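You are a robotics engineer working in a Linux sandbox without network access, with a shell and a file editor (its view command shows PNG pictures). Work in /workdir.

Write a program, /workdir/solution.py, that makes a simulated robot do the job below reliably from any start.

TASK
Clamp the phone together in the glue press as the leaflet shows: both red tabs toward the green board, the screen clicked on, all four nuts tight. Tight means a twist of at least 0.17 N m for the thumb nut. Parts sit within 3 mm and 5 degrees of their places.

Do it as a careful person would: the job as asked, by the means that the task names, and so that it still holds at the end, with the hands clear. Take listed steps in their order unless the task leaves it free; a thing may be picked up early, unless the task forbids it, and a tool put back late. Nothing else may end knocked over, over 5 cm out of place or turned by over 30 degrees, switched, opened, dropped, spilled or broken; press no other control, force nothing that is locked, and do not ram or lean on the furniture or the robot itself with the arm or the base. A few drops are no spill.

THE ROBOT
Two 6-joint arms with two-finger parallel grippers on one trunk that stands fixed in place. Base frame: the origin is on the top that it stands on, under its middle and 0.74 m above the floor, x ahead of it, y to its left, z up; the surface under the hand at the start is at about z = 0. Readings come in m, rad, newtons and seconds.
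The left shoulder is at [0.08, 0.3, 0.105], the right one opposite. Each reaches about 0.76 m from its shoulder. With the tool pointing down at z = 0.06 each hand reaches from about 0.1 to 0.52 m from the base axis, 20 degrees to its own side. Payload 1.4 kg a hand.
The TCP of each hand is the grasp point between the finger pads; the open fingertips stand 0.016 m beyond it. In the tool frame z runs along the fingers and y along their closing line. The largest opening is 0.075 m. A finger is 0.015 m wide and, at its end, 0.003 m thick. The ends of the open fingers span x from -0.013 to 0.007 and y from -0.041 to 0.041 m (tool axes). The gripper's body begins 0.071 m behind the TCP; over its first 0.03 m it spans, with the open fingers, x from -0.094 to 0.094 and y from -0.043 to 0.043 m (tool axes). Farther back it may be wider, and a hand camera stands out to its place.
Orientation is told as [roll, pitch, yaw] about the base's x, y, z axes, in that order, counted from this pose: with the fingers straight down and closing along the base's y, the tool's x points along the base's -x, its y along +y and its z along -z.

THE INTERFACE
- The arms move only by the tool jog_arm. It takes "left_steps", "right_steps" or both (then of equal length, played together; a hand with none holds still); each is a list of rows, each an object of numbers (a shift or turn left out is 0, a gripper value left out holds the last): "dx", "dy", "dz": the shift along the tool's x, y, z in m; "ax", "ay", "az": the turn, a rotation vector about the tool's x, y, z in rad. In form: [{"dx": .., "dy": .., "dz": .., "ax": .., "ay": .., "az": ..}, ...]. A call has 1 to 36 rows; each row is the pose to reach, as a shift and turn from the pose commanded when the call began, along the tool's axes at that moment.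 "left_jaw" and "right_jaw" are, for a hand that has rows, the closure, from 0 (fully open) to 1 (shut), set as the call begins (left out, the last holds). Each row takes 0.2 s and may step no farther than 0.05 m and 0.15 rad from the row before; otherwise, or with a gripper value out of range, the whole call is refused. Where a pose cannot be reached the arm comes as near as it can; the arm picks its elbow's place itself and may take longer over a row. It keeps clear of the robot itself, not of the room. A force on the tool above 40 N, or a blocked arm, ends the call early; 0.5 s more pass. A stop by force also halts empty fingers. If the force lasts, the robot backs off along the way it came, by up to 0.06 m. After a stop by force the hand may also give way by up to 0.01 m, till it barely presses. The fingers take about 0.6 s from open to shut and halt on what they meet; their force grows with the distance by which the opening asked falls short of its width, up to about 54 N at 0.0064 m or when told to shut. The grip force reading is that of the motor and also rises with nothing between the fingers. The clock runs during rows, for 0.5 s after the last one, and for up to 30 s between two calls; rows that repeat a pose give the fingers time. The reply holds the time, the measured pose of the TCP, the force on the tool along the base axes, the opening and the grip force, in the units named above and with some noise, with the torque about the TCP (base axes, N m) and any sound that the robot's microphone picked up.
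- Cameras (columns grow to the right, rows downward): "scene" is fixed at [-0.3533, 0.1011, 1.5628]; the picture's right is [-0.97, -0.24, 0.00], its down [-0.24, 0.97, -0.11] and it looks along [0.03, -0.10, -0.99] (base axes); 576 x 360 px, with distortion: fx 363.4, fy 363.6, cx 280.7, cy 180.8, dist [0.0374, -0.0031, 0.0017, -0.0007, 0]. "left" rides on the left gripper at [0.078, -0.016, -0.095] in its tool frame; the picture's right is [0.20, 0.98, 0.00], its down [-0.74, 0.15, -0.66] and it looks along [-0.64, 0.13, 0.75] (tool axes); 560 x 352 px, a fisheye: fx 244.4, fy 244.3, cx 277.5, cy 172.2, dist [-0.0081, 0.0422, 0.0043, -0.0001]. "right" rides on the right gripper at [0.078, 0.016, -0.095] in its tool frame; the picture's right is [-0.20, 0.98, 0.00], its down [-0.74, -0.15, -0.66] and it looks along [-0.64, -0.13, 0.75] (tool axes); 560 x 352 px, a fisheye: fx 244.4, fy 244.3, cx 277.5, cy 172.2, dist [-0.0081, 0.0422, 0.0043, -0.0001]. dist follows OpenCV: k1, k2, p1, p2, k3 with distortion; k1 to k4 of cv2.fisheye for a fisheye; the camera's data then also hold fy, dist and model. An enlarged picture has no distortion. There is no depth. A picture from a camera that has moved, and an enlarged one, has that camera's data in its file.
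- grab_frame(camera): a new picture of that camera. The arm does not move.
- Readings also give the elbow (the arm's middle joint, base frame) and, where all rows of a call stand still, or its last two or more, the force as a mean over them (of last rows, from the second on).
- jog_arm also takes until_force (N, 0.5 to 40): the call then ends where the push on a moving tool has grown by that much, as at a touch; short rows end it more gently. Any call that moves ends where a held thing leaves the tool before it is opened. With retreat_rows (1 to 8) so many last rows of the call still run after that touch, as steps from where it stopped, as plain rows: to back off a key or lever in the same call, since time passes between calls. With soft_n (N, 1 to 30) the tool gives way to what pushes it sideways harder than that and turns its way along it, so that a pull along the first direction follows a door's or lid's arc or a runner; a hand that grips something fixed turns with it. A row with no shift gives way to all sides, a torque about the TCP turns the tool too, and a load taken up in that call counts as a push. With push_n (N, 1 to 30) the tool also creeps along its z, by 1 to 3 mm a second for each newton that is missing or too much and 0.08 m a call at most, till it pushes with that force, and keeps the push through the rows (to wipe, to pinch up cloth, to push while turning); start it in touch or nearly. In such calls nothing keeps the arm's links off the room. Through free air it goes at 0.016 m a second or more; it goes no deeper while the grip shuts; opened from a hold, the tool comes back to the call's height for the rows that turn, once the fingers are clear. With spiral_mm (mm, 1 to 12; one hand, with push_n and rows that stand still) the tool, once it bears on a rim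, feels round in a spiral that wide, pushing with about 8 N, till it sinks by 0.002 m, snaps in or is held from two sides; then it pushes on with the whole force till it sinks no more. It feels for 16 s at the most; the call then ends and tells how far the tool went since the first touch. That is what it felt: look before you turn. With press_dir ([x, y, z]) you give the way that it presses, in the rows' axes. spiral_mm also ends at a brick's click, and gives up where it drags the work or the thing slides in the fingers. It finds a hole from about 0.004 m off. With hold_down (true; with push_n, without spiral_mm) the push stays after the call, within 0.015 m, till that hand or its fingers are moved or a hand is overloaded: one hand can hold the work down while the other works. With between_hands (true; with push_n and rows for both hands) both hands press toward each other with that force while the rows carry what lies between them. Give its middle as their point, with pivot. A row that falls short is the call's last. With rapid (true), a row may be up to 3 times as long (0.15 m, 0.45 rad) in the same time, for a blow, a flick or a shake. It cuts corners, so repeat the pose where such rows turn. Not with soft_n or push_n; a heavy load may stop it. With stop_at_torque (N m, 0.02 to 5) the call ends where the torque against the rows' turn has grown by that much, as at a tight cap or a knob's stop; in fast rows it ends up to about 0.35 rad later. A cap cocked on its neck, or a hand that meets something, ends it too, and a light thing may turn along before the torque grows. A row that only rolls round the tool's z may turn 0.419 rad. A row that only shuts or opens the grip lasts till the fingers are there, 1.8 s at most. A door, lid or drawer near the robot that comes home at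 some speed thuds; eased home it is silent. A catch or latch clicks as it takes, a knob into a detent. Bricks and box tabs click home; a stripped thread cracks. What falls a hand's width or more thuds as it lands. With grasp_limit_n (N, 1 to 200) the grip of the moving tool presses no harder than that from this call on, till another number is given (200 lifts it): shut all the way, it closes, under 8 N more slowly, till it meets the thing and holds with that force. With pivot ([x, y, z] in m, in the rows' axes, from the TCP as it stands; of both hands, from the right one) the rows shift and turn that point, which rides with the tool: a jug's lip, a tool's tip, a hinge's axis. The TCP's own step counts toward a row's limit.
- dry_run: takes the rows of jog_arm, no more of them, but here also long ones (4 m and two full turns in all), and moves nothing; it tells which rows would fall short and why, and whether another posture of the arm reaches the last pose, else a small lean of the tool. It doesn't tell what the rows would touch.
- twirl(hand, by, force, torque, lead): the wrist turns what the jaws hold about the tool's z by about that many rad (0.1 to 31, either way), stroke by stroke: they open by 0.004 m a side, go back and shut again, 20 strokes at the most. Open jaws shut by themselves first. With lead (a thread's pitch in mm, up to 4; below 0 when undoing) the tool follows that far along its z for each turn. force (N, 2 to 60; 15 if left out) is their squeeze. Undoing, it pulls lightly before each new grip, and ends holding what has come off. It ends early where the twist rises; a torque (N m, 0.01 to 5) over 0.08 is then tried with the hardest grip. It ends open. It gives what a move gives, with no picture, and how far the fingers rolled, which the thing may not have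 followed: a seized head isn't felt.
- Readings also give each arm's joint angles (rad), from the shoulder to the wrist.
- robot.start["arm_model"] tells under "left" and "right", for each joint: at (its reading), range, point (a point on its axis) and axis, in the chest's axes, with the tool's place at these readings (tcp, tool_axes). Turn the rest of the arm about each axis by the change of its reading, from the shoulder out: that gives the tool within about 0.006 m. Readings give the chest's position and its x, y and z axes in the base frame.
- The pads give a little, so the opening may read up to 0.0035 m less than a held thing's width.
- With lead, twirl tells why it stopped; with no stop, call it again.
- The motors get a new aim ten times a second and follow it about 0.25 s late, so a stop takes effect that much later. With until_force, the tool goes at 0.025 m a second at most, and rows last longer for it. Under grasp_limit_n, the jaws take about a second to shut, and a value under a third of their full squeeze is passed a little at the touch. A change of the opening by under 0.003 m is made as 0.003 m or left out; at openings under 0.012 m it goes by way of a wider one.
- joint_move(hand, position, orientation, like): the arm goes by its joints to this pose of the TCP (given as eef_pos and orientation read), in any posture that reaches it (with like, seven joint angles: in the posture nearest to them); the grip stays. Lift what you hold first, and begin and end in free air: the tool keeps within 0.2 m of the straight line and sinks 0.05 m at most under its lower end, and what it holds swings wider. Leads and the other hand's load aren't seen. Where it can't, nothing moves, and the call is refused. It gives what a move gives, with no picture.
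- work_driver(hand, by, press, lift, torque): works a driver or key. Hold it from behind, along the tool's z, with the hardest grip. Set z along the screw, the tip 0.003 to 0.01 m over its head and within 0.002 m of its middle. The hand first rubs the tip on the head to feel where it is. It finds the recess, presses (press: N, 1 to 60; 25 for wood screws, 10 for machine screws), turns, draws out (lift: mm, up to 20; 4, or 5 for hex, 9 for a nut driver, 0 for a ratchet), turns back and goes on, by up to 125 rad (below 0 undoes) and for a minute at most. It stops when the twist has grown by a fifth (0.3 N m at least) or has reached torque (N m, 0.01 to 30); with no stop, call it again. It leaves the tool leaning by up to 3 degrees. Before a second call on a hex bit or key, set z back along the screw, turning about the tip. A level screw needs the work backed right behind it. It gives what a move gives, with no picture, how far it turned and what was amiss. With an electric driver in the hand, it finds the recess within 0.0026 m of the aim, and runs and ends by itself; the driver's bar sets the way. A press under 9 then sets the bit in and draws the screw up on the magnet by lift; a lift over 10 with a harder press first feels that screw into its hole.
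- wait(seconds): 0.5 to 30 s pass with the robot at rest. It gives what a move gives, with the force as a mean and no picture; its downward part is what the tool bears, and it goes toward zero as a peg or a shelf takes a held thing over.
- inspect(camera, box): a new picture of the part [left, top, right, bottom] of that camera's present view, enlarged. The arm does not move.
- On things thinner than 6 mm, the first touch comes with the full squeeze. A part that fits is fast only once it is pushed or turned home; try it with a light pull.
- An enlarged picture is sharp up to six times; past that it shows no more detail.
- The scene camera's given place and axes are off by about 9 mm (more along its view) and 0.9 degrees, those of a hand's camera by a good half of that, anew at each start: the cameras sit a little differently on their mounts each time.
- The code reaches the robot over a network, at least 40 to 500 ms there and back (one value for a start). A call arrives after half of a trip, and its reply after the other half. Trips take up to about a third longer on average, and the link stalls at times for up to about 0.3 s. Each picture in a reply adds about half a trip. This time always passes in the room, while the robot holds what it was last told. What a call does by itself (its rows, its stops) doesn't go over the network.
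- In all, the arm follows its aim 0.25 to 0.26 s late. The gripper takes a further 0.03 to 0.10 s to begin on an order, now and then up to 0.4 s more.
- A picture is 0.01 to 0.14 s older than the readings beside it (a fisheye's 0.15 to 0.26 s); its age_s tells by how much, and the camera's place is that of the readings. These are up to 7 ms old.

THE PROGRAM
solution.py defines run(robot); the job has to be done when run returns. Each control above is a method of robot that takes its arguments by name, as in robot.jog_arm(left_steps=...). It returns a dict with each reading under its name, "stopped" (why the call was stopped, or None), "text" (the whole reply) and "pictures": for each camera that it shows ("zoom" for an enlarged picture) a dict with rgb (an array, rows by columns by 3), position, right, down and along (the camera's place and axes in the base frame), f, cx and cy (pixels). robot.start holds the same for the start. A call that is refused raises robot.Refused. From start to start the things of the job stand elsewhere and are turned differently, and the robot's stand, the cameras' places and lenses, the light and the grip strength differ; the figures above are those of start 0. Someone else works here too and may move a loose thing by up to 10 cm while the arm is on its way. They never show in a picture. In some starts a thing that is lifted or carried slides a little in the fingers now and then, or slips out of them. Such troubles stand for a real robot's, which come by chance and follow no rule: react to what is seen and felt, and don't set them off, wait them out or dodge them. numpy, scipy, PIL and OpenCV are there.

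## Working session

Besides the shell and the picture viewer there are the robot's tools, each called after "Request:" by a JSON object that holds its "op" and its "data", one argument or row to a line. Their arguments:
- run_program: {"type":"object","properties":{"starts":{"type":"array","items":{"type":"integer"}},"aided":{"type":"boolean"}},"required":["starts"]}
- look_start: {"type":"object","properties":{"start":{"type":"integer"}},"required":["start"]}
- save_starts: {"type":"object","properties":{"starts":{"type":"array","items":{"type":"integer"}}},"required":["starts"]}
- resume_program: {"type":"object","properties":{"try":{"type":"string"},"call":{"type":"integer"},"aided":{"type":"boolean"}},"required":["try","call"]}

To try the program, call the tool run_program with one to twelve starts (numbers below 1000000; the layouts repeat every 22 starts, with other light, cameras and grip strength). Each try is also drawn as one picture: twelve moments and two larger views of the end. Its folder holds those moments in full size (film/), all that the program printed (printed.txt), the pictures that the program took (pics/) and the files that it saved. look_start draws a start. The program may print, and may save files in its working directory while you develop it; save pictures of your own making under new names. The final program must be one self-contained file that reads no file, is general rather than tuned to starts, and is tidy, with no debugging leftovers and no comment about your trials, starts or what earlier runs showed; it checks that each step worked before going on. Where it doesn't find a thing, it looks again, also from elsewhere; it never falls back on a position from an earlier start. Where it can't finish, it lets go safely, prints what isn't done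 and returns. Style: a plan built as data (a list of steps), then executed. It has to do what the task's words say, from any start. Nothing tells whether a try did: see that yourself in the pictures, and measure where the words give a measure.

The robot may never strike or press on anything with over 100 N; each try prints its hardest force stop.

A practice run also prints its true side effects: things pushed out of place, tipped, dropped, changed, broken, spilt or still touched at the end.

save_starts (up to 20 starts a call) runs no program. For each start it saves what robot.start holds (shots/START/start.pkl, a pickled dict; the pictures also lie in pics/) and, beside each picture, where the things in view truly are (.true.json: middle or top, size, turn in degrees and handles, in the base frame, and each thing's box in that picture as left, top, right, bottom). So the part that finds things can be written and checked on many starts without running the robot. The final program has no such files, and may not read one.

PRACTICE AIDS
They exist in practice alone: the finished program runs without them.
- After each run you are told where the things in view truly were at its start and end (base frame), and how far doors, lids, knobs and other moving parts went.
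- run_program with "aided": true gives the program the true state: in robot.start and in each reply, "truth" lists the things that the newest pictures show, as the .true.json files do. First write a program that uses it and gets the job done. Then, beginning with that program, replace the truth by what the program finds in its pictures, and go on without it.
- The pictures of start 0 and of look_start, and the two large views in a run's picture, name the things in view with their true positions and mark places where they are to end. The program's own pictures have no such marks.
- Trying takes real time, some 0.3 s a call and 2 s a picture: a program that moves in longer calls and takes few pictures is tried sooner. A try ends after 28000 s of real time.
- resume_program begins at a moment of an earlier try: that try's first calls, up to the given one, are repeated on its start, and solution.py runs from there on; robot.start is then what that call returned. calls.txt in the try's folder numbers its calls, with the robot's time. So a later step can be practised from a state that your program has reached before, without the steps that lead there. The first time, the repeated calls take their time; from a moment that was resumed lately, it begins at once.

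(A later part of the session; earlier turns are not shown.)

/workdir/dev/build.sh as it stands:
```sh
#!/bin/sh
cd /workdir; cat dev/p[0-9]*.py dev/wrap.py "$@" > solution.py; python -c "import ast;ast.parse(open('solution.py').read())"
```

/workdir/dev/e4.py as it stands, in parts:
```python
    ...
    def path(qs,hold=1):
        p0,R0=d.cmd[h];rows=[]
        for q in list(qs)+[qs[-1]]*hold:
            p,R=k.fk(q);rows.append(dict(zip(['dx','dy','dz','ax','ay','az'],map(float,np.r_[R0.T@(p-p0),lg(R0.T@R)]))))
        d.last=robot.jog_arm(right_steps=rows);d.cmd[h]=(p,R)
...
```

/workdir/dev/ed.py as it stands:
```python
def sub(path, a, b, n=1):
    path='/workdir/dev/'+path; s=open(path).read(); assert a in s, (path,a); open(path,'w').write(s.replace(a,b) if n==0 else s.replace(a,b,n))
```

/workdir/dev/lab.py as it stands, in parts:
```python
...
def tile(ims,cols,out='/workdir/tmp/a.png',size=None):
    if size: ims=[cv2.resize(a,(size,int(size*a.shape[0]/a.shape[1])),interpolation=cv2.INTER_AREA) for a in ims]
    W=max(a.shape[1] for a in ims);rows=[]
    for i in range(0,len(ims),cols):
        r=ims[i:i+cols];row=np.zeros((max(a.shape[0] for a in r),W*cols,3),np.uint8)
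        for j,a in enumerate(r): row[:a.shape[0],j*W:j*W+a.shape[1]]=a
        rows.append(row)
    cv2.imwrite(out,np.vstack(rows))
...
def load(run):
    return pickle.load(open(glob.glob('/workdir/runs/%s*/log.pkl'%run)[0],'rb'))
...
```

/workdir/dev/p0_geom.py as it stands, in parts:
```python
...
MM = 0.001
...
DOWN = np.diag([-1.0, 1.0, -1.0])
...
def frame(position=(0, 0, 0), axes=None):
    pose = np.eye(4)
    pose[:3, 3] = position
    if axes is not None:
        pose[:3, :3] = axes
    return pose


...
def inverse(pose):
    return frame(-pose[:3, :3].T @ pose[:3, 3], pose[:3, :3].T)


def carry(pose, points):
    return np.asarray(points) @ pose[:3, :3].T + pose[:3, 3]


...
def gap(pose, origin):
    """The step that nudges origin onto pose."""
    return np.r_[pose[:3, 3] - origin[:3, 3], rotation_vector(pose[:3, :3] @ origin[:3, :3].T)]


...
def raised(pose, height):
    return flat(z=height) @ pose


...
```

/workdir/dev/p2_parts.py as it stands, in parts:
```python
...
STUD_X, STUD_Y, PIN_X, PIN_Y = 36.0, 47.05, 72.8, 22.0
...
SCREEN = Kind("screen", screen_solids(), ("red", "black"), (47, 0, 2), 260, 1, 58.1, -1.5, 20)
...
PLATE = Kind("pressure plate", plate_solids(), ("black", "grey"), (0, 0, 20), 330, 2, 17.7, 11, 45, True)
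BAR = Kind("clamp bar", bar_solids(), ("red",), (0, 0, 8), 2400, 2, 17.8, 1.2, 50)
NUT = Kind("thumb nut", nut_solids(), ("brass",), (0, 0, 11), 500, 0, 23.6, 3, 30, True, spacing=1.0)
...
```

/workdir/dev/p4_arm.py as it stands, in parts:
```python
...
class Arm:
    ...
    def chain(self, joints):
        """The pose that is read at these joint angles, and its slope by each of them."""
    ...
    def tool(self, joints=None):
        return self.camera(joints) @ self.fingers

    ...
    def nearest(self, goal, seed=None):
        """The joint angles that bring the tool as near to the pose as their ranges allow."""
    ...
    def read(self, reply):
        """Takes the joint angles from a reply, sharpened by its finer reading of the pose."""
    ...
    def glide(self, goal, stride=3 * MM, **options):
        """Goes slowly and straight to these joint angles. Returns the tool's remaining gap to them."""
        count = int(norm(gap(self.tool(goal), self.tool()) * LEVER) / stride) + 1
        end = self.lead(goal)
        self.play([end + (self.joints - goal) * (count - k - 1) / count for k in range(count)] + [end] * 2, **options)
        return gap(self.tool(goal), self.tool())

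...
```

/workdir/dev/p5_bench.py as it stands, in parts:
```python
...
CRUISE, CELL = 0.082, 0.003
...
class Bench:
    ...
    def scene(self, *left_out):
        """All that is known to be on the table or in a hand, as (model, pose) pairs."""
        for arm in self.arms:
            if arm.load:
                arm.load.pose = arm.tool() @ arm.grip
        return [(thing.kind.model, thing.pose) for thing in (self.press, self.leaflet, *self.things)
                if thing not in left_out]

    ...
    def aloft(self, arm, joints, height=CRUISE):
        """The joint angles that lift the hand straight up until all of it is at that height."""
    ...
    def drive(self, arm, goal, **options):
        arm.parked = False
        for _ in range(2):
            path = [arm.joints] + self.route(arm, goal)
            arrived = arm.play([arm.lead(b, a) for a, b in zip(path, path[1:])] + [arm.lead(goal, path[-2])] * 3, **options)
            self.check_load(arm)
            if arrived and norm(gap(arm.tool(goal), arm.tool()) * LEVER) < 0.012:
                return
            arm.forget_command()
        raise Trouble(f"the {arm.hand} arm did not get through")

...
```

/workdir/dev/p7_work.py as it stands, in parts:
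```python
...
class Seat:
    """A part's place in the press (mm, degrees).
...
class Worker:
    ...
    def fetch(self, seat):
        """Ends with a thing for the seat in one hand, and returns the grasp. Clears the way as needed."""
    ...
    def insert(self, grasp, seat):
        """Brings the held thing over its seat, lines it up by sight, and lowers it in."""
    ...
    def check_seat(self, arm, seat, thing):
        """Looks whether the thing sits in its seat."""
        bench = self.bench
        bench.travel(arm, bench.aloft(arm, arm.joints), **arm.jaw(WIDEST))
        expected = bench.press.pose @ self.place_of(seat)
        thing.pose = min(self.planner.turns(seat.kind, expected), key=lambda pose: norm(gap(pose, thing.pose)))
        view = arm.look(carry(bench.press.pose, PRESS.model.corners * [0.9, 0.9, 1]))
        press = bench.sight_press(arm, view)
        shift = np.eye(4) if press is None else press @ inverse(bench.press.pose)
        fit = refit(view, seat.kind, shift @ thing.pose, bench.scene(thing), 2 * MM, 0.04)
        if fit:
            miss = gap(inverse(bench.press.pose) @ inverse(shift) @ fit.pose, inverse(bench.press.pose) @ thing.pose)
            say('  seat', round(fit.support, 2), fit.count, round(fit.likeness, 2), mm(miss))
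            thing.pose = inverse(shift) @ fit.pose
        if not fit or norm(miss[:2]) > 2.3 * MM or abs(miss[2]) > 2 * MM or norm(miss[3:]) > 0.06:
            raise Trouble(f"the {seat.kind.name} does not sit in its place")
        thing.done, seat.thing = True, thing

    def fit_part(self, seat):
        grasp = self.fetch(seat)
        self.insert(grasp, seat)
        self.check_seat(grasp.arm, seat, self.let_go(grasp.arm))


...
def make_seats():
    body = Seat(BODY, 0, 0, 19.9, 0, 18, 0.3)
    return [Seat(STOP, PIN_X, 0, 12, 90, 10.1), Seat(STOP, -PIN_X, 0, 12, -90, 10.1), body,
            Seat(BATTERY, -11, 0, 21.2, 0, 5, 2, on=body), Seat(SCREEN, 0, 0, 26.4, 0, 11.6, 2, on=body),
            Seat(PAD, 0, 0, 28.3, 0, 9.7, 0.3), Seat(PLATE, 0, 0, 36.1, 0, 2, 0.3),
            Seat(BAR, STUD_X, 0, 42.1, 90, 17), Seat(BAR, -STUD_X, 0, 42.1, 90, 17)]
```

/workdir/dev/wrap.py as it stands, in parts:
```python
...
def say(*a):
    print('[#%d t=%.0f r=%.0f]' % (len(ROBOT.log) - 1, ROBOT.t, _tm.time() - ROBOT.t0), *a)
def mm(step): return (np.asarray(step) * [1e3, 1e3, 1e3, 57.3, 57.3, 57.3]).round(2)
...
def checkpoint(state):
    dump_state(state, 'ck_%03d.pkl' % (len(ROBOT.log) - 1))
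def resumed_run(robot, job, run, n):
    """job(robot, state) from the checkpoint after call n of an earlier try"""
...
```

Request:
{"op": "resume_program", "data": {
  "try": "010_start0",
  "call": 145
}}

```text
start 0: the program ran to its end; ended at 573 s after 106 calls; force stops 0; side effects: none; picture: runs/011_start0/film.png
truly, at the start (base frame, m): end stop middle [0.433, -0.056, 0.013], turned 12.0 degrees; end stop middle [0.349, -0.11, 0.013], turned 180.0 degrees; open phone body middle [0.238, 0.121, 0.015], turned -91.0 degrees; slim battery middle [0.11, -0.015, 0.002], turned 87.0 degrees; press pad middle [0.247, -0.312, 0.016], turned -85.0 degrees; pressure plate middle [0.347, -0.294, 0.025], turned 83.0 degrees; clamp bar middle [0.411, -0.298, 0.017], turned 5.0 degrees; clamp bar middle [0.461, -0.293, 0.017], turned 5.0 degrees; replacement screen middle [0.334, 0.12, 0.013], turned -91.0 degrees; thumb nut middle [0.179, 0.006, 0.007], turned -65.0 degrees; thumb nut middle [0.089, 0.181, 0.007], turned 2.0 degrees; thumb nut middle [0.239, 0.024, 0.007], turned 79.0 degrees; thumb nut middle [0.151, -0.137, 0.007], turned 92.0 degrees; parts rest middle [0.349, -0.303, 0.006], turned -85.0 degrees; scrap tray middle [0.37, 0.41, 0.012], turned -90.0 degrees; parts rest middle [0.331, 0.12, 0.006], turned -91.0 degrees
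truly, at the end (base frame, m): end stop middle [0.265, -0.157, 0.025], turned -90.0 degrees; end stop middle [0.265, -0.023, 0.025], turned 90.0 degrees; open phone body middle [0.265, -0.091, 0.023], turned -90.0 degrees; press pad middle [0.264, -0.091, 0.033], turned -90.0 degrees; pressure plate middle [0.266, -0.096, 0.05], turned 90.0 degrees; clamp bar middle [0.265, -0.126, 0.049], turned -91.0 degrees; clamp bar middle [0.266, -0.055, 0.048], turned 90.0 degrees; replacement screen middle [0.265, -0.091, 0.028], turned -90.0 degrees; thumb nut middle [0.179, 0.006, 0.007], turned -65.0 degrees; thumb nut middle [0.089, 0.181, 0.007], turned 2.0 degrees; thumb nut middle [0.239, 0.024, 0.007], turned 79.0 degrees; thumb nut middle [0.151, -0.137, 0.007], turned 92.0 degrees; cracked lcd middle [0.24, 0.42, 0.015], turned -90.0 degrees; cover thumb screw middle [0.255, 0.557, 0.044], turned -90.0 degrees; parts rest middle [0.24, 0.42, 0.006], turned -90.0 degrees; handset back cover middle [0.255, 0.61, 0.038], turned -90.0 degrees
.4   0.06] f 505
[#221 t=515 r=141]   load 0.87 128 [ 0.41 -1.31  2.84  0.97 -3.47 -0.9 ]
[#221 t=515 r=141]   off [ 1.57  3.37  3.13  0.85  3.87 -1.23]
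[#223 t=517 r=145]   press 0.94 205 [-0.13 -0.76 -0.11 -0.25  0.46 -0.09] f 513
[#223 t=517 r=145]   load 0.84 125 [ 1.15  0.06 -0.2   0.04 -0.62 -0.14]
[#223 t=517 r=145]   off [ 0.6  -0.52 -0.24  0.23  0.71 -0.49]
[#226 t=528 r=155]   settled [ 0.82 -0.79  0.08  0.14  0.06 -0.01]
[#227 t=530 r=157]   lowered 13.0 [-0.47 -0.16  0.29  0.13 -0.07 -0.07] [0.1, -0.5, 0.5]
[#228 t=532 r=160]   lowered 0.0 [ 0.44 -0.24 -0.07 -0.38 -0.17 -0.24] [1.4, 0.1, 0.1]
[#232 t=536 r=165]   press 0.92 249 [-1.    0.26  0.09 -0.23  0.28  0.14] f 455
[#232 t=536 r=165]   seat 0.95 192 0.98 [ 1.01 -0.49 -1.    0.62 -2.67  0.24]
[#232 t=536 r=165] ===== clamp bar
[#232 t=536 r=166] plan right clamp bar direct cost 1.47 hold [  0.     0.    17.2    0.    -0.   180.01] open 0.0318
[#234 t=541 r=169] things GONE []
[#236 t=543 r=173]   close 0.92 209 0.94 [0.28 0.88 2.01 0.33 4.57 0.  ] at [ 453.56 -299.3    11.57    3.65    3.23   94.33] f 530
[#238 t=546 r=175]   down [ 0.67 -0.36 -0.01 -0.08 -0.11  0.08] [-0.8, 0.4, 1.5]
[#239 t=548 r=176]   grip 0.0172 53.5 [-0.5   0.    0.02  0.   -0.08  0.  ]
[#242 t=554 r=185]   press 0.97 162 [0.01 0.13 0.22 0.18 0.4  0.02] f 521
[#242 t=554 r=185]   load 0.95 142 [ 0.99  0.14 -0.05 -0.9  -0.09 -0.03]
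[#242 t=554 r=185]   off [ 0.56 -0.77 -1.15 -0.61  0.38  0.52]
[#245 t=565 r=198]   settled [-2.04 -0.29 -1.32 -0.2   0.22 -0.01]
[#246 t=567 r=200]   lowered 13.0 [ 1.2  -0.27  1.32  0.13 -0.08  0.17] [-0.9, -2.1, -0.5]
[#247 t=569 r=203]   lowered 0.0 [ 0.11  0.02  0.3   0.11 -0.06  0.05] [0.5, 1.0, 3.9]
[#251 t=573 r=209]   press 0.88 148 [ 0.72 -0.38  0.34  0.03  0.12 -0.11] f 482
[#251 t=573 r=209]   seat 0.86 162 0.97 [ 1.57  0.31  0.43 -0.57 -5.23 -0.1 ]
Traceback (most recent call last):
  File "solution.py", line 1647, in resumed_run
    try: job(ROBOT, load_state(d + 'ck_%03d.pkl' % n))
         ~~~^^^^^^^^^^^^^^^^^^^^^^^^^^^^^^^^^^^^^^^^^^
  File "solution.py", line 1678, in job
    w.fit_part(seat)
    ~~~~~~~~~~^^^^^^
  File "solution.py", line 1550, in fit_part
    self.check_seat(grasp.arm, seat, self.let_go(grasp.arm))
    ~~~~~~~~~~~~~~~^^^^^^^^^^^^^^^^^^^^^^^^^^^^^^^^^^^^^^^^^
  File "solution.py", line 1544, in check_seat
    raise Trouble(f"the {seat.kind.name} does not sit in its place")
<run_path>.Trouble: the clamp bar does not sit in its place
[#251 t=573 r=209] end
```

```bash
cd /workdir && cut -c1-260 runs/011_start0/printed.txt | head -90; ls runs/011_start0 runs/011_start0/pics
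```

```text
[#146 t=381 r=1] hold 1 [ 0.33  1.25 -2.35  0.03 -0.03  0.12]
[#147 t=382 r=2] hold 1 [ 0.3   1.22 -2.21  0.06 -0.06  0.12]
[#148 t=382 r=2] hold 1 [ 0.55  1.21 -2.28  0.06 -0.08  0.1 ]
[#149 t=383 r=3] hold 1 [ 0.55  1.21 -2.2   0.07 -0.09  0.1 ]
[#150 t=384 r=3] hold 2 [ 0.56  1.22 -2.12  0.07 -0.1   0.1 ]
[#151 t=385 r=5] hold 2 [ 0.64  1.3  -2.11  0.09 -0.11  0.1 ]
[#152 t=386 r=5] hold 2 [ 0.65  1.32 -2.01  0.12 -0.11  0.1 ]
[#153 t=387 r=6] hold 2 [ 0.68  1.44 -1.88  0.12 -0.11  0.1 ]
[#154 t=389 r=8] hold 8 [ 0.71  1.44 -1.78  0.12 -0.14  0.1 ]
[#155 t=392 r=9] hold 8 [ 0.72  1.79 -1.43  0.19 -0.17  0.12]
[#156 t=394 r=11] hold 8 [ 0.72  1.79 -1.34  0.19 -0.18  0.12]
[#157 t=396 r=12] hold 8 [ 0.72  1.79 -1.26  0.2  -0.19  0.12]
[#158 t=397 r=13] wait [ 0.72  1.8  -1.18  0.21 -0.19  0.12]
[#159 t=399 r=14] wait [ 0.72  1.8  -1.18  0.21 -0.19  0.12]
[#160 t=401 r=15] wait [ 0.72  1.88 -1.17  0.22 -0.2   0.12]
[#163 t=407 r=21] push 6 [-0.39 -1.67  0.59 -0.53 -0.1  -0.14] [-0.3, 1.4, 6.6] [-1.44 -1.23  0.39 -0.16  0.33  0.21]
[#164 t=410 r=24] push 10 [ 0.09 -2.23  0.33 -0.62 -0.22 -0.21] [0.3, 2.2, 10.9] [-0.95 -1.77  0.14 -0.25  0.2   0.14]
[#165 t=412 r=26] push 14 [-0.11 -2.43 -0.05 -0.67 -0.31 -0.17] [0.1, 1.0, 13.6] [-1.14 -1.98 -0.23 -0.29  0.1   0.17]
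[#166 t=415 r=29] push 18 [-0.12 -2.93 -0.59 -0.79 -0.46 -0.2 ] [-1.2, 2.2, 19.5] [-1.14 -2.47 -0.77 -0.4  -0.05  0.15]
#167 jog_arm None heard: snap
[#167 t=418 r=32] push 22 [-0.48 -2.94 -1.68 -0.73 -0.46 -0.19] [-0.1, 3.4, 21.7] [-1.5  -2.49 -1.87 -0.35 -0.05  0.16]
[#168 t=420 r=36] push 26 [-1.36 -4.51 -3.48 -1.04 -0.27 -0.2 ] [-2.5, 2.7, 26.0] [-2.36 -4.09 -3.67 -0.66  0.14  0.14]
[#169 t=423 r=39] up [  2.58   2.04 -10.08   0.81   0.01  -0.01]
[#171 t=424 r=42]   press 0.91 334 [-0.12  0.09  0.72  0.08  0.18 -0.23] f 490
[#171 t=424 r=42]   seat 0.95 211 0.92 [ 1.9   1.03 -0.39 -0.04  0.18 -0.42]
[#171 t=424 r=42] ===== pad
[#171 t=424 r=42] plan right pad direct cost 0.41 hold [ 0.   0.  17.5  0.   0.   0. ] open 0.0709
[#174 t=429 r=48] things GONE []
[#176 t=432 r=51]   close 1.0 241 1.0 [-0.71  1.34 -0.13 -0.27  0.19  0.34] at [ 238.99 -314.81   11.86   -0.23    0.41   94.34] f 484
[#178 t=435 r=54]   down [ 1.07 -0.02 -0.61  0.18 -0.44 -0.23] [-0.6, -0.1, 1.0]
[#179 t=436 r=54]   down [ 0.66  1.19 -1.51  0.06 -0.13  0.16] [0.4, 1.2, -0.9]
[#180 t=438 r=57]   grip 0.0551 12.9 [ 0.    0.    2.17  0.   -0.07  0.  ]
[#183 t=444 r=65]   press 0.87 188 [-0.56 -0.35 -0.58 -0.18  0.1  -0.1 ] f 557
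[#183 t=444 r=65]   load 0.96 182 [-0.81 -0.2   0.86 -0.73 -1.33 -0.24]
[#183 t=444 r=65]   off [ 2.66  1.69  1.24 -1.28 -1.15 -1.32]
[#185 t=451 r=74]   settled [ 0.46 -0.12  0.2   0.11 -0.2  -0.35]
[#186 t=453 r=76]   lowered 5.7 [ 0.63  0.45  0.68  0.27 -0.2  -0.18] [-0.1, 0.2, 0.3]
[#187 t=455 r=78]   lowered 0.3 [ 1.25 -0.23 -0.3   0.33 -0.34 -0.05] [-0.4, -0.3, 1.8]
[#191 t=459 r=83]   press 0.91 392 [-0.69 -0.16  0.65 -0.01  0.33 -0.05] f 480
[#191 t=459 r=83]   seat 1.0 218 1.0 [ 0.19 -1.48  0.31  0.74 -0.18 -0.42]
[#191 t=459 r=83] ===== pressure plate
[#191 t=459 r=83] plan right pressure plate direct cost 0.00 hold [ 0.  0. 27.  0.  0.  0.] open 0.0317
[#193 t=462 r=88] things GONE []
[#195 t=464 r=91]   close 1.0 248 1.0 [-0.36  0.42 -0.15  0.11  0.25  0.  ] at [ 339.95 -296.88    9.54    0.11   -0.38   81.82] f 512
[#197 t=468 r=94]   down [ 0.39 -0.11  0.91 -0.01 -0.3  -0.05] [-1.4, 0.1, 1.1]
[#198 t=469 r=95]   down [-0.33  0.64  0.17  0.11 -0.09  0.03] [-0.4, -0.3, -1.9]
[#199 t=471 r=96]   grip 0.0172 41.2 [ 0.33  0.    0.49  0.   -0.1   0.  ]
[#202 t=476 r=103]   press 0.91 333 [-0.07  0.23  0.3  -0.01 -0.13 -0.01] f 568
[#202 t=476 r=103]   load 0.98 188 [ 1.28 -0.11 -1.22 -0.12  0.31 -0.16]
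[#202 t=476 r=103]   off [ 2.28 -1.34 -0.76  0.35 -0.61 -0.77]
[#205 t=488 r=113]   settled [ 0.15 -0.02  0.09  0.02  0.02 -0.12]
[#206 t=489 r=114]   lowered 0.3 [ 0.18  0.97  0.37  0.04  0.02 -0.01] [0.3, 0.4, -0.9]
[#210 t=494 r=119]   press 0.91 385 [-0.38  0.17  0.37  0.02  0.11  0.05] f 488
[#210 t=494 r=119]   seat 0.96 273 0.97 [-0.03 -0.63 -0.79  0.59  0.25  0.09]
[#210 t=494 r=119] ===== clamp bar
[#210 t=494 r=120] plan right clamp bar direct cost 0.44 hold [ 0.   0.  17.2  0.   0.   0. ] open 0.0318
[#212 t=498 r=124] things GONE []
[#214 t=501 r=127]   close 0.93 211 1.0 [ 0.38  1.3   1.34 -0.1  -5.87 -0.09] at [ 404.23 -301.02   10.51   -4.3    -3.19   94.08] f 541
[#216 t=505 r=130]   down [ 1.25  0.5   0.05  0.08 -0.02 -0.05] [-0.2, -1.0, 0.7]
[#217 t=506 r=131]   down [ 0.02  0.75  0.04 -0.01 -0.13  0.07] [-3.2, -1.1, -0.2]
[#218 t=507 r=132]   grip 0.0172 53.9 [-1.64  0.    0.01  0.   -0.02  0.  ]
[#221 t=515 r=141]   press 0.95 191 [ 0.09  1.05 -0.41 -0.33  0.4   0.06] f 505
[#221 t=515 r=141]   load 0.87 128 [ 0.41 -1.31  2.84  0.97 -3.47 -0.9 ]
[#221 t=515 r=141]   off [ 1.57  3.37  3.13  0.85  3.87 -1.23]
[#223 t=517 r=145]   press 0.94 205 [-0.13 -0.76 -0.11 -0.25  0.46 -0.09] f 513
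[#223 t=517 r=145]   load 0.84 125 [ 1.15  0.06 -0.2   0.04 -0.62 -0.14]
[#223 t=517 r=145]   off [ 0.6  -0.52 -0.24  0.23  0.71 -0.49]
[#226 t=528 r=155]   settled [ 0.82 -0.79  0.08  0.14  0.06 -0.01]
[#227 t=530 r=157]   lowered 13.0 [-0.47 -0.16  0.29  0.13 -0.07 -0.07] [0.1, -0.5, 0.5]
[#228 t=532 r=160]   lowered 0.0 [ 0.44 -0.24 -0.07 -0.38 -0.17 -0.24] [1.4, 0.1, 0.1]
[#232 t=536 r=165]   press 0.92 249 [-1.    0.26  0.09 -0.23  0.28  0.14] f 455
[#232 t=536 r=165]   seat 0.95 192 0.98 [ 1.01 -0.49 -1.    0.62 -2.67  0.24]
[#232 t=536 r=165] ===== clamp bar
[#232 t=536 r=166] plan right clamp bar direct cost 1.47 hold [  0.     0.    17.2    0.    -0.   180.01] open 0.0318
[#234 t=541 r=169] things GONE []
[#236 t=543 r=173]   close 0.92 209 0.94 [0.28 0.88 2.01 0.33 4.57 0.  ] at [ 453.56 -299.3    11.57    3.65    3.23   94.33] f 530
[#238 t=546 r=175]   down [ 0.67 -0.36 -0.01 -0.08 -0.11  0.08] [-0.8, 0.4, 1.5]
[#239 t=548 r=176]   grip 0.0172 53.5 [-0.5   0.    0.02  0.   -0.08  0.  ]
[#242 t=554 r=185]   press 0.97 162 [0.01 0.13 0.22 0.18 0.4  0.02] f 521
[#242 t=554 r=185]   load 0.95 142 [ 0.99  0.14 -0.05 -0.9  -0.09 -0.03]
[#242 t=554 r=185]   off [ 0.56 -0.77 -1.15 -0.61  0.38  0.52]
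[#245 t=565 r=198]   settled [-2.04 -0.29 -1.32 -0.2   0.22 -0.01]
[#246 t=567 r=200]   lowered 13.0 [ 1.2  -0.27  1.32  0.13 -0.08  0.17] [-0.9, -2.1, -0.5]
[#247 t=569 r=203]   lowered 0.0 [ 0.11  0.02  0.3   0.11 -0.06  0.05] [0.5, 1.0, 3.9]
[#251 t=573 r=209]   press 0.88 148 [ 0.72 -0.38  0.34  0.03  0.12 -0.11] f 482
[#251 t=573 r=209]   seat 0.86 162 0.97 [ 1.57  0.31  0.43 -0.57 -5.23 -0.1 ]
Traceback (most recent call last):
  File "solution.py", line 1647, in resumed_run
    try: job(ROBOT, load_state(d + 'ck_%03d.pkl' % n))
         ~~~^^^^^^^^^^^^^^^^^^^^^^^^^^^^^^^^^^^^^^^^^^
runs/011_start0:
calls.txt
ck_171.pkl
ck_191.pkl
ck_210.pkl
ck_232.pkl
film
film.png
log.pkl
pics
printed.txt
solution.py

runs/011_start0/pics:
175_zoom.json
175_zoom.png
203_zoom.json
203_zoom.png
207_right.json
207_right.png
209_zoom.json
209_zoom.png
216_zoom.json
216_zoom.png
225_zoom.json
225_zoom.png
227_right.json
227_right.png
229_zoom.json
229_zoom.png
237_zoom.json
237_zoom.png
245_zoom.json
245_zoom.png
247_right.json
247_right.png
249_zoom.json
249_zoom.png
257_zoom.json
257_zoom.png
259_zoom.json
259_zoom.png
269_zoom.json
269_zoom.png
271_right.json
271_right.png
273_zoom.json
273_zoom.png
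279_zoom.json
279_zoom.png
289_zoom.json
289_zoom.png
```

```bash
cd /workdir && python - <<'EOF'
import sys; sys.path.insert(0,'dev'); from lab import *
ims=[]
for n in (237,245,257,269,279,289):
    im=cv2.imread('runs/011_start0/pics/%d_zoom.png'%n); cv2.putText(im,str(n),(5,15),0,.5,(0,255,255)); ims.append(im)
tile(ims,3)
EOF
```

```text
(no output)
```

View /workdir/tmp/a.png

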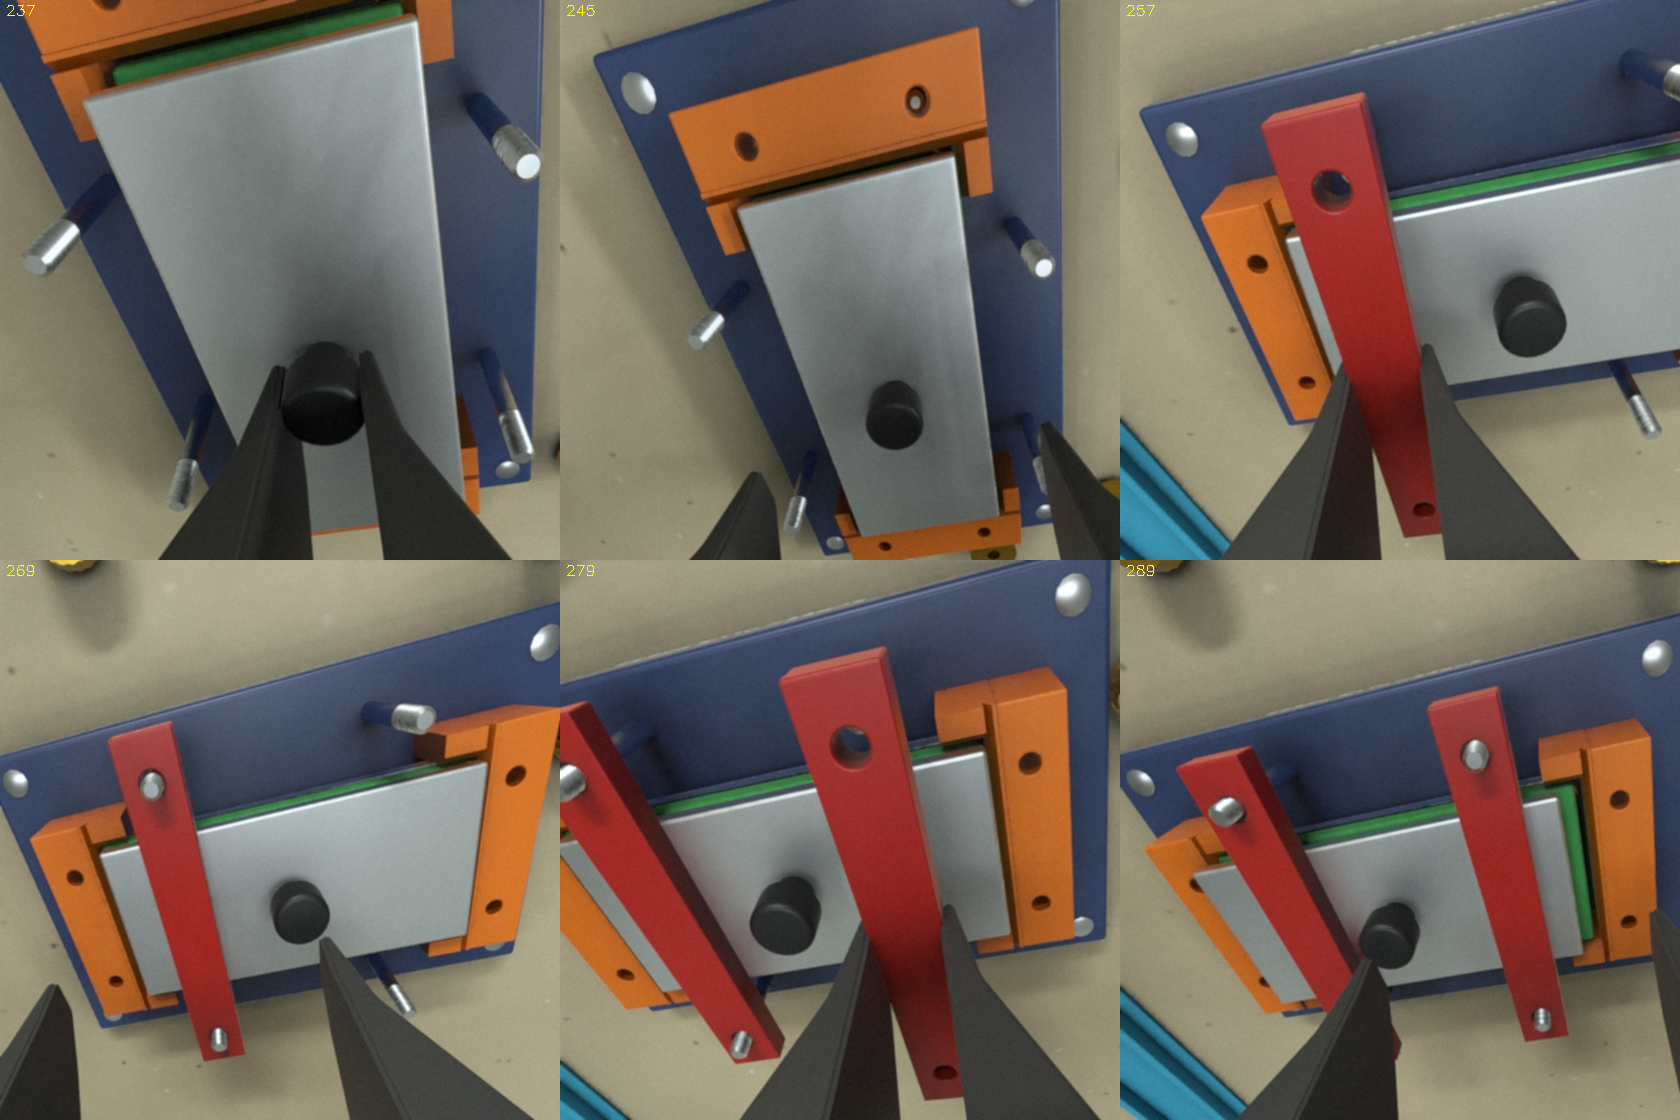

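```bash
cd /workdir/dev && python - <<'EOF'
from ed import sub
sub('p5_bench.py', '''        arm.parked = False
        for _ in range(2):
''', '''        arm.parked = False
        if options and self.aloft(arm, arm.joints) is not arm.joints:
            self.drive(arm, self.aloft(arm, arm.joints, CRUISE + 4 * MM))
        for _ in range(2):
''')
sub('p7_work.py', "Seat(SCREEN, 0, 0, 26.4, 0, 11.6, 2, on=body)", "Seat(SCREEN, 0, 0, 27.5, 0, 10.5, 1, on=body)")
sub('p7_work.py', "28.3, 0, 9.7, 0.3), Seat(PLATE, 0, 0, 36.1", "29, 0, 9, 0.3), Seat(PLATE, 0, 0, 37")
sub('p7_work.py', "Seat(BAR, STUD_X, 0, 42.1, 90, 17), Seat(BAR, -STUD_X, 0, 42.1, 90, 17)", "Seat(BAR, STUD_X, 0, 43, 90, 16), Seat(BAR, -STUD_X, 0, 43, 90, 16)")
sub('p7_work.py', "bench.scene(thing), 2 * MM, 0.04)", "bench.scene(thing), 2 * MM, 0.04, 0.004)")
EOF
cat > e9.py <<'EOF'
def resync(arm):
    h = arm.hand; r = arm.reply
    arm.read(arm.robot.joint_move(hand=h, position=r[h + '_eef_pos'], orientation=r[h + '_orientation'], like=r[h + '_joint angles']))
    arm.command = frame(r[h + '_eef_pos'], Rotation.from_euler("xyz", r[h + "_orientation"]).as_matrix() @ DOWN)
    say('resync', mm(gap(arm.chain(arm.joints)[0], arm.command)))
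    for dz in (0.02, -0.02, 0.02):
        say('  glide', mm(arm.glide(arm.nearest(raised(arm.tool(), dz), arm.joints), 5 * MM)))
def job(robot, state):
    global W
    W, _ = state; w = W; bench = w.bench; seats = make_seats()
    arm = next(a for a in bench.arms if not a.parked); h = arm.hand
    resync(arm)
    w.fit_part(seats[8]); checkpoint((w, seats))
    seat = Seat(NUT, STUD_X, -STUD_Y, 58, 0, 1.05)
    grasp = w.fetch(seat); arm = grasp.arm; h = arm.hand
    checkpoint((w, seats, grasp, seat))
    w.insert(grasp, seat)
    checkpoint((w, seats, grasp, seat))
    place = bench.press.pose @ seat.pose
    def report(tag):
        say(tag, mm(gap(inverse(bench.press.pose) @ arm.tool() @ arm.grip, seat.pose)), arm.opening, arm.reply[h + '_contact_force'], arm.reply[h + '_ft_torque'], arm.joints.round(2))
    def look():
        arm.look(carry(place, np.array([[-.02, -.02, -.01], [.02, .02, .02], [.02, -.02, 0], [-.02, .02, 0]])))
    report('in'); look()
    arm.read(robot.jog_arm(**{h + '_steps': [{'dz': 0.0}] * 6}, push_n=4)); report('pushed'); look()
    for by in (3, 9, 31, 31):
        r = arm.read(robot.twirl(hand=h, by=by, lead=1.0, torque=0.3)); report('twirl %g' % by); look()
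        checkpoint((w, seats, grasp, seat))
def run(robot): resumed_run(robot, job, '011_start0', 232)
EOF
cd .. && dev/build.sh dev/e9.py
```

```text
(no output)
```

Request:
{"op": "resume_program", "data": {
  "try": "011_start0",
  "call": 232
}}

```text
start 0: the program ran to its end; ended at 778 s after 52 calls; force stops 0; side effects: none; picture: runs/012_start0/film.png
truly, at the start (base frame, m): end stop middle [0.433, -0.056, 0.013], turned 12.0 degrees; end stop middle [0.349, -0.11, 0.013], turned 180.0 degrees; open phone body middle [0.238, 0.121, 0.015], turned -91.0 degrees; slim battery middle [0.11, -0.015, 0.002], turned 87.0 degrees; press pad middle [0.247, -0.312, 0.016], turned -85.0 degrees; pressure plate middle [0.347, -0.294, 0.025], turned 83.0 degrees; clamp bar middle [0.411, -0.298, 0.017], turned 5.0 degrees; clamp bar middle [0.461, -0.293, 0.017], turned 5.0 degrees; replacement screen middle [0.334, 0.12, 0.013], turned -91.0 degrees; thumb nut middle [0.179, 0.006, 0.007], turned -65.0 degrees; thumb nut middle [0.089, 0.181, 0.007], turned 2.0 degrees; thumb nut middle [0.239, 0.024, 0.007], turned 79.0 degrees; thumb nut middle [0.151, -0.137, 0.007], turned 92.0 degrees; parts rest middle [0.349, -0.303, 0.006], turned -85.0 degrees; scrap tray middle [0.37, 0.41, 0.012], turned -90.0 degrees; parts rest middle [0.331, 0.12, 0.006], turned -91.0 degrees
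truly, at the end (base frame, m): end stop middle [0.265, -0.157, 0.025], turned -91.0 degrees; end stop middle [0.265, -0.023, 0.025], turned 91.0 degrees; open phone body middle [0.266, -0.091, 0.023], turned -90.0 degrees; press pad middle [0.266, -0.09, 0.033], turned -91.0 degrees; pressure plate middle [0.268, -0.089, 0.05], turned 90.0 degrees; clamp bar middle [0.266, -0.127, 0.048], turned -90.0 degrees; clamp bar middle [0.266, -0.054, 0.048], turned 90.0 degrees; replacement screen middle [0.266, -0.091, 0.028], turned -91.0 degrees; thumb nut middle [0.179, 0.006, 0.007], turned -65.0 degrees; thumb nut middle [0.089, 0.181, 0.007], turned 2.0 degrees; thumb nut middle [0.239, 0.024, 0.007], turned 79.0 degrees; thumb nut middle [0.218, -0.126, 0.062], turned -47.0 degrees; cracked lcd middle [0.24, 0.42, 0.015], turned -90.0 degrees; cover thumb screw middle [0.255, 0.557, 0.044], turned -90.0 degrees; parts rest middle [0.24, 0.42, 0.006], turned -90.0 degrees; handset back cover middle [0.255, 0.61, 0.038], turned -90.0 degrees
ettled [ 0.79  0.58  0.16  0.13 -0.07 -0.04]
[#252 t=576 r=51]   lowered 12.0 [ 1.   -0.77  1.27 -0.06 -0.21 -0.01] [-1.3, -1.6, 1.0]
[#253 t=578 r=54]   lowered 0.0 [-0.41  0.4   1.44  0.1   0.15  0.06] [0.4, 1.6, 3.2]
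[#258 t=584 r=61]   press 0.85 141 [ 0.13  0.3  -0.51 -0.    0.22  0.  ] f 475
[#258 t=584 r=62]   seat 0.7 136 0.98 [ 0.44  0.34 -0.83 -0.08  0.04  0.03]
[#258 t=584 r=63] plan right thumb nut direct cost 0.00 hold [  0.     0.    19.     0.     0.   135.01] open 0.0376
[#260 t=592 r=72] things GONE []
[#262 t=596 r=77]   close 0.64 69 0.99 [ 0.27 -1.57  2.37  0.83 -0.43 -0.  ] at [ 145.76 -136.62    0.48    1.37   -0.12   -0.01] f 1839
[#264 t=600 r=80]   down [ 1.24 -1.27  0.04 -0.06  0.    0.01] [0.1, -0.5, 1.7]
[#265 t=601 r=81]   down [ 1.06  0.06 -1.01 -0.34  0.02  0.07] [0.0, 1.7, -0.2]
[#266 t=602 r=83]   grip 0.0224 26.2 [ 0.67  0.    0.5   0.   -0.01 -0.  ]
[#269 t=609 r=96]   press 0.94 58 [ 1.04 -0.1  -0.39 -0.05 -0.31 -0.04] f 710
[#269 t=609 r=96]   load 0.87 67 [ 0.66 -0.11 -0.71  0.44  0.13 -0.  ]
[#269 t=609 r=96]   off [ 1.75  0.18 -1.14  0.27 -0.16 -0.26]
[#272 t=620 r=113]   settled [ 0.54 -0.98 -0.08 -0.14  0.28  0.04]
[#273 t=622 r=115]   lowered 0.0 [ 1.1   0.67 -1.05 -0.01 -0.18 -0.05] [0.0, 1.7, 11.2]
[#273 t=622 r=115] in [ 0.68 -0.44  0.43  0.12 -0.05  0.01] 0.0224 [0.0, 1.7, 11.2] [-0.02, -0.11, -0.03] [0.83 0.05 1.96 1.13 1.58 0.05]
[#275 t=624 r=119] pushed [ 0.56 -0.45  0.68  0.11  0.02  0.13] 0.0224 [-1.2, -1.3, 5.1] [0.0, -0.07, -0.02] [0.83 0.05 1.96 1.13 1.58 0.05]
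#277 twirl None fingers rolled: 3.002 | strokes: 3
[#277 t=639 r=138] twirl 3 [ -0.52  -1.79  -0.76   0.02  -0.39 -48.33] 0.036 [1.2, 1.8, -0.9] [-0.02, -0.01, 0.03] [ 0.71 -0.    2.02  1.12  1.58  0.78]
#279 twirl None fingers rolled: 9.006 | strokes: 4
[#279 t=679 r=176] twirl 9 [ -0.15  -0.95  -6.06   0.67  -0.04 -16.05] 0.036 [0.0, 1.1, -1.3] [-0.01, 0.02, 0.02] [0.79 0.04 2.   1.1  1.59 0.3 ]
#281 twirl the grip shut on nothing fingers rolled: 7.941 | strokes: 6 | stopped: the grip shut on nothing
[#281 t=776 r=290] twirl 31 [-23.81  -2.45 -14.24   0.21   0.77  37.67] 0.0 [0.9, 0.9, -0.1] [-0.02, 0.03, 0.0] [ 0.98  0.1   1.96  1.07  1.57 -0.45]
#283 twirl the jaws are shut, and hold nothing fingers rolled: 0.0 | strokes: 0 | stopped: the jaws are shut, and hold nothing
[#283 t=778 r=294] twirl 31 [-23.81  -2.54 -14.33   0.19   0.76  37.68] 0.0 [0.0, 1.7, 0.3] [0.02, 0.03, -0.01] [ 0.98  0.1   1.96  1.07  1.57 -0.45]
[#284 t=778 r=295] end
```

```bash
cd /workdir && head -12 runs/012_start0/printed.txt | cut -c1-200; python - <<'EOF'
import sys; sys.path.insert(0,'dev'); from lab import *
ims=[]
for f in sorted(glob.glob('runs/012_start0/pics/*_zoom.png'))[-9:]:
    im=cv2.imread(f); cv2.putText(im,f[-12:],(5,15),0,.5,(0,255,255)); ims.append(im)
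tile(ims,3)
log=load('012_start0')
for n in (277,279,281): print(log[n][2]['text'])
EOF
```

```text
[#233 t=537 r=1] resync [ 0.13  0.03  0.13 -0.04  0.04 -0.02]
[#234 t=539 r=3]   glide [-0.74  1.07 -0.87 -0.04  0.05  0.18]
[#235 t=541 r=5]   glide [-0.28 -0.18  0.06  0.01 -0.04  0.01]
[#236 t=543 r=7]   glide [ 0.38  0.61 -1.61 -0.04  0.11  0.06]
[#236 t=543 r=7] plan right clamp bar direct cost 1.20 hold [  0.     0.    17.2    0.    -0.   180.01] open 0.0318
[#238 t=547 r=13] things GONE []
[#241 t=551 r=19]   close 0.92 208 0.95 [-0.09  0.39  2.17  0.32  5.11 -0.03] at [ 453.53 -299.44   11.52    3.54    3.28   94.31] f 530
[#243 t=554 r=22]   down [-0.8   0.32 -0.09 -0.04  0.06 -0.04] [0.1, -1.0, 0.9]
[#244 t=556 r=23]   down [-1.58  0.3  -1.31  0.17  0.22  0.07] [-2.0, 0.4, -1.4]
[#245 t=557 r=25]   grip 0.0172 54.2 [1.04 0.   1.49 0.   0.06 0.  ]
[#248 t=563 r=35]   press 0.96 177 [ 0.42 -0.09  0.43  0.18  0.39 -0.05] f 520
[#248 t=563 r=35]   load 0.96 145 [ 0.18  0.14 -1.21 -0.77  0.07  0.02]
t: 639.2
left_eef_pos: [0.168, 0.4638, 0.1483]
left_orientation: [-0.01, -0.082, 0.996]
left_contact_force: [-0.1, 0.2, -0.8]
left_mean force: [0.01, -0.23, -0.13]
left_ft_torque: [0.01, 0.0, 0.03]
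left_gripper_width: 0.0749
left_finger_force: 0.2
left_joint angles: [-0.995, -0.194, 0.0, 1.895, 1.356, 1.56, 0.0]
left_elbow: [0.0429, 0.2741, 0.3641]
right_eef_pos: [0.2188, -0.1261, 0.0759]
right_orientation: [-0.011, -0.005, -0.074]
right_contact_force: [1.2, 1.8, -0.9]
right_mean force: [1.18, 1.19, -0.17]
right_ft_torque: [-0.02, -0.01, 0.03]
right_gripper_width: 0.036
right_finger_force: 0.0
right_joint angles: [0.709, -0.002, 0.0, 2.025, 1.124, 1.583, 0.78]
right_elbow: [0.0751, -0.2869, 0.3689]
chest position: [0.0, 0.0, 0.1052]
chest axes: [[1.0, 0.0, 0.0], [0.0, 1.0, 0.0], [0.0, 0.0, 1.0]]
fingers rolled: 3.002
strokes: 3
t: 678.9
left_eef_pos: [0.168, 0.4638, 0.1483]
left_orientation: [-0.01, -0.082, 0.996]
left_contact_force: [0.7, -0.8, 0.1]
left_mean force: [0.18, -0.03, 0.03]
left_ft_torque: [-0.02, 0.02, 0.01]
left_gripper_width: 0.0749
left_finger_force: 0.0
left_joint angles: [-0.995, -0.194, 0.0, 1.895, 1.356, 1.56, 0.0]
left_elbow: [0.0429, 0.2741, 0.3641]
right_eef_pos: [0.2192, -0.1255, 0.071]
right_orientation: [-0.016, -0.01, 0.491]
right_contact_force: [0.0, 1.1, -1.3]
right_mean force: [1.05, 0.59, -0.9]
right_ft_torque: [-0.01, 0.02, 0.02]
right_gripper_width: 0.036
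right_finger_force: 0.0
right_joint angles: [0.789, 0.042, 0.0, 1.997, 1.098, 1.588, 0.298]
right_elbow: [0.082, -0.2781, 0.3688]
chest position: [0.0, 0.0, 0.1052]
chest axes: [[1.0, 0.0, 0.0], [0.0, 1.0, 0.0], [0.0, 0.0, 1.0]]
fingers rolled: 9.006
strokes: 4
t: 775.6
left_eef_pos: [0.168, 0.4638, 0.1483]
left_orientation: [-0.01, -0.082, 0.996]
left_contact_force: [0.5, 0.3, 0.3]
left_mean force: [-0.02, -0.07, 0.06]
left_ft_torque: [0.03, 0.03, 0.0]
left_gripper_width: 0.0749
left_finger_force: 0.1
left_joint angles: [-0.995, -0.194, 0.0, 1.895, 1.356, 1.56, 0.0]
left_elbow: [0.0429, 0.2741, 0.3641]
right_eef_pos: [0.2168, -0.1012, 0.0636]
right_orientation: [-0.003, -0.004, 1.429]
right_contact_force: [0.9, 0.9, -0.1]
right_mean force: [1.0, 1.51, 0.33]
right_ft_torque: [-0.02, 0.03, 0.0]
right_gripper_width: 0.0
right_finger_force: 41.7
right_joint angles: [0.979, 0.101, 0.0, 1.963, 1.072, 1.573, -0.45]
right_elbow: [0.0859, -0.2611, 0.3679]
chest position: [0.0, 0.0, 0.1052]
chest axes: [[1.0, 0.0, 0.0], [0.0, 1.0, 0.0], [0.0, 0.0, 1.0]]
fingers rolled: 7.941
strokes: 6
stopped: the grip shut on nothing
```

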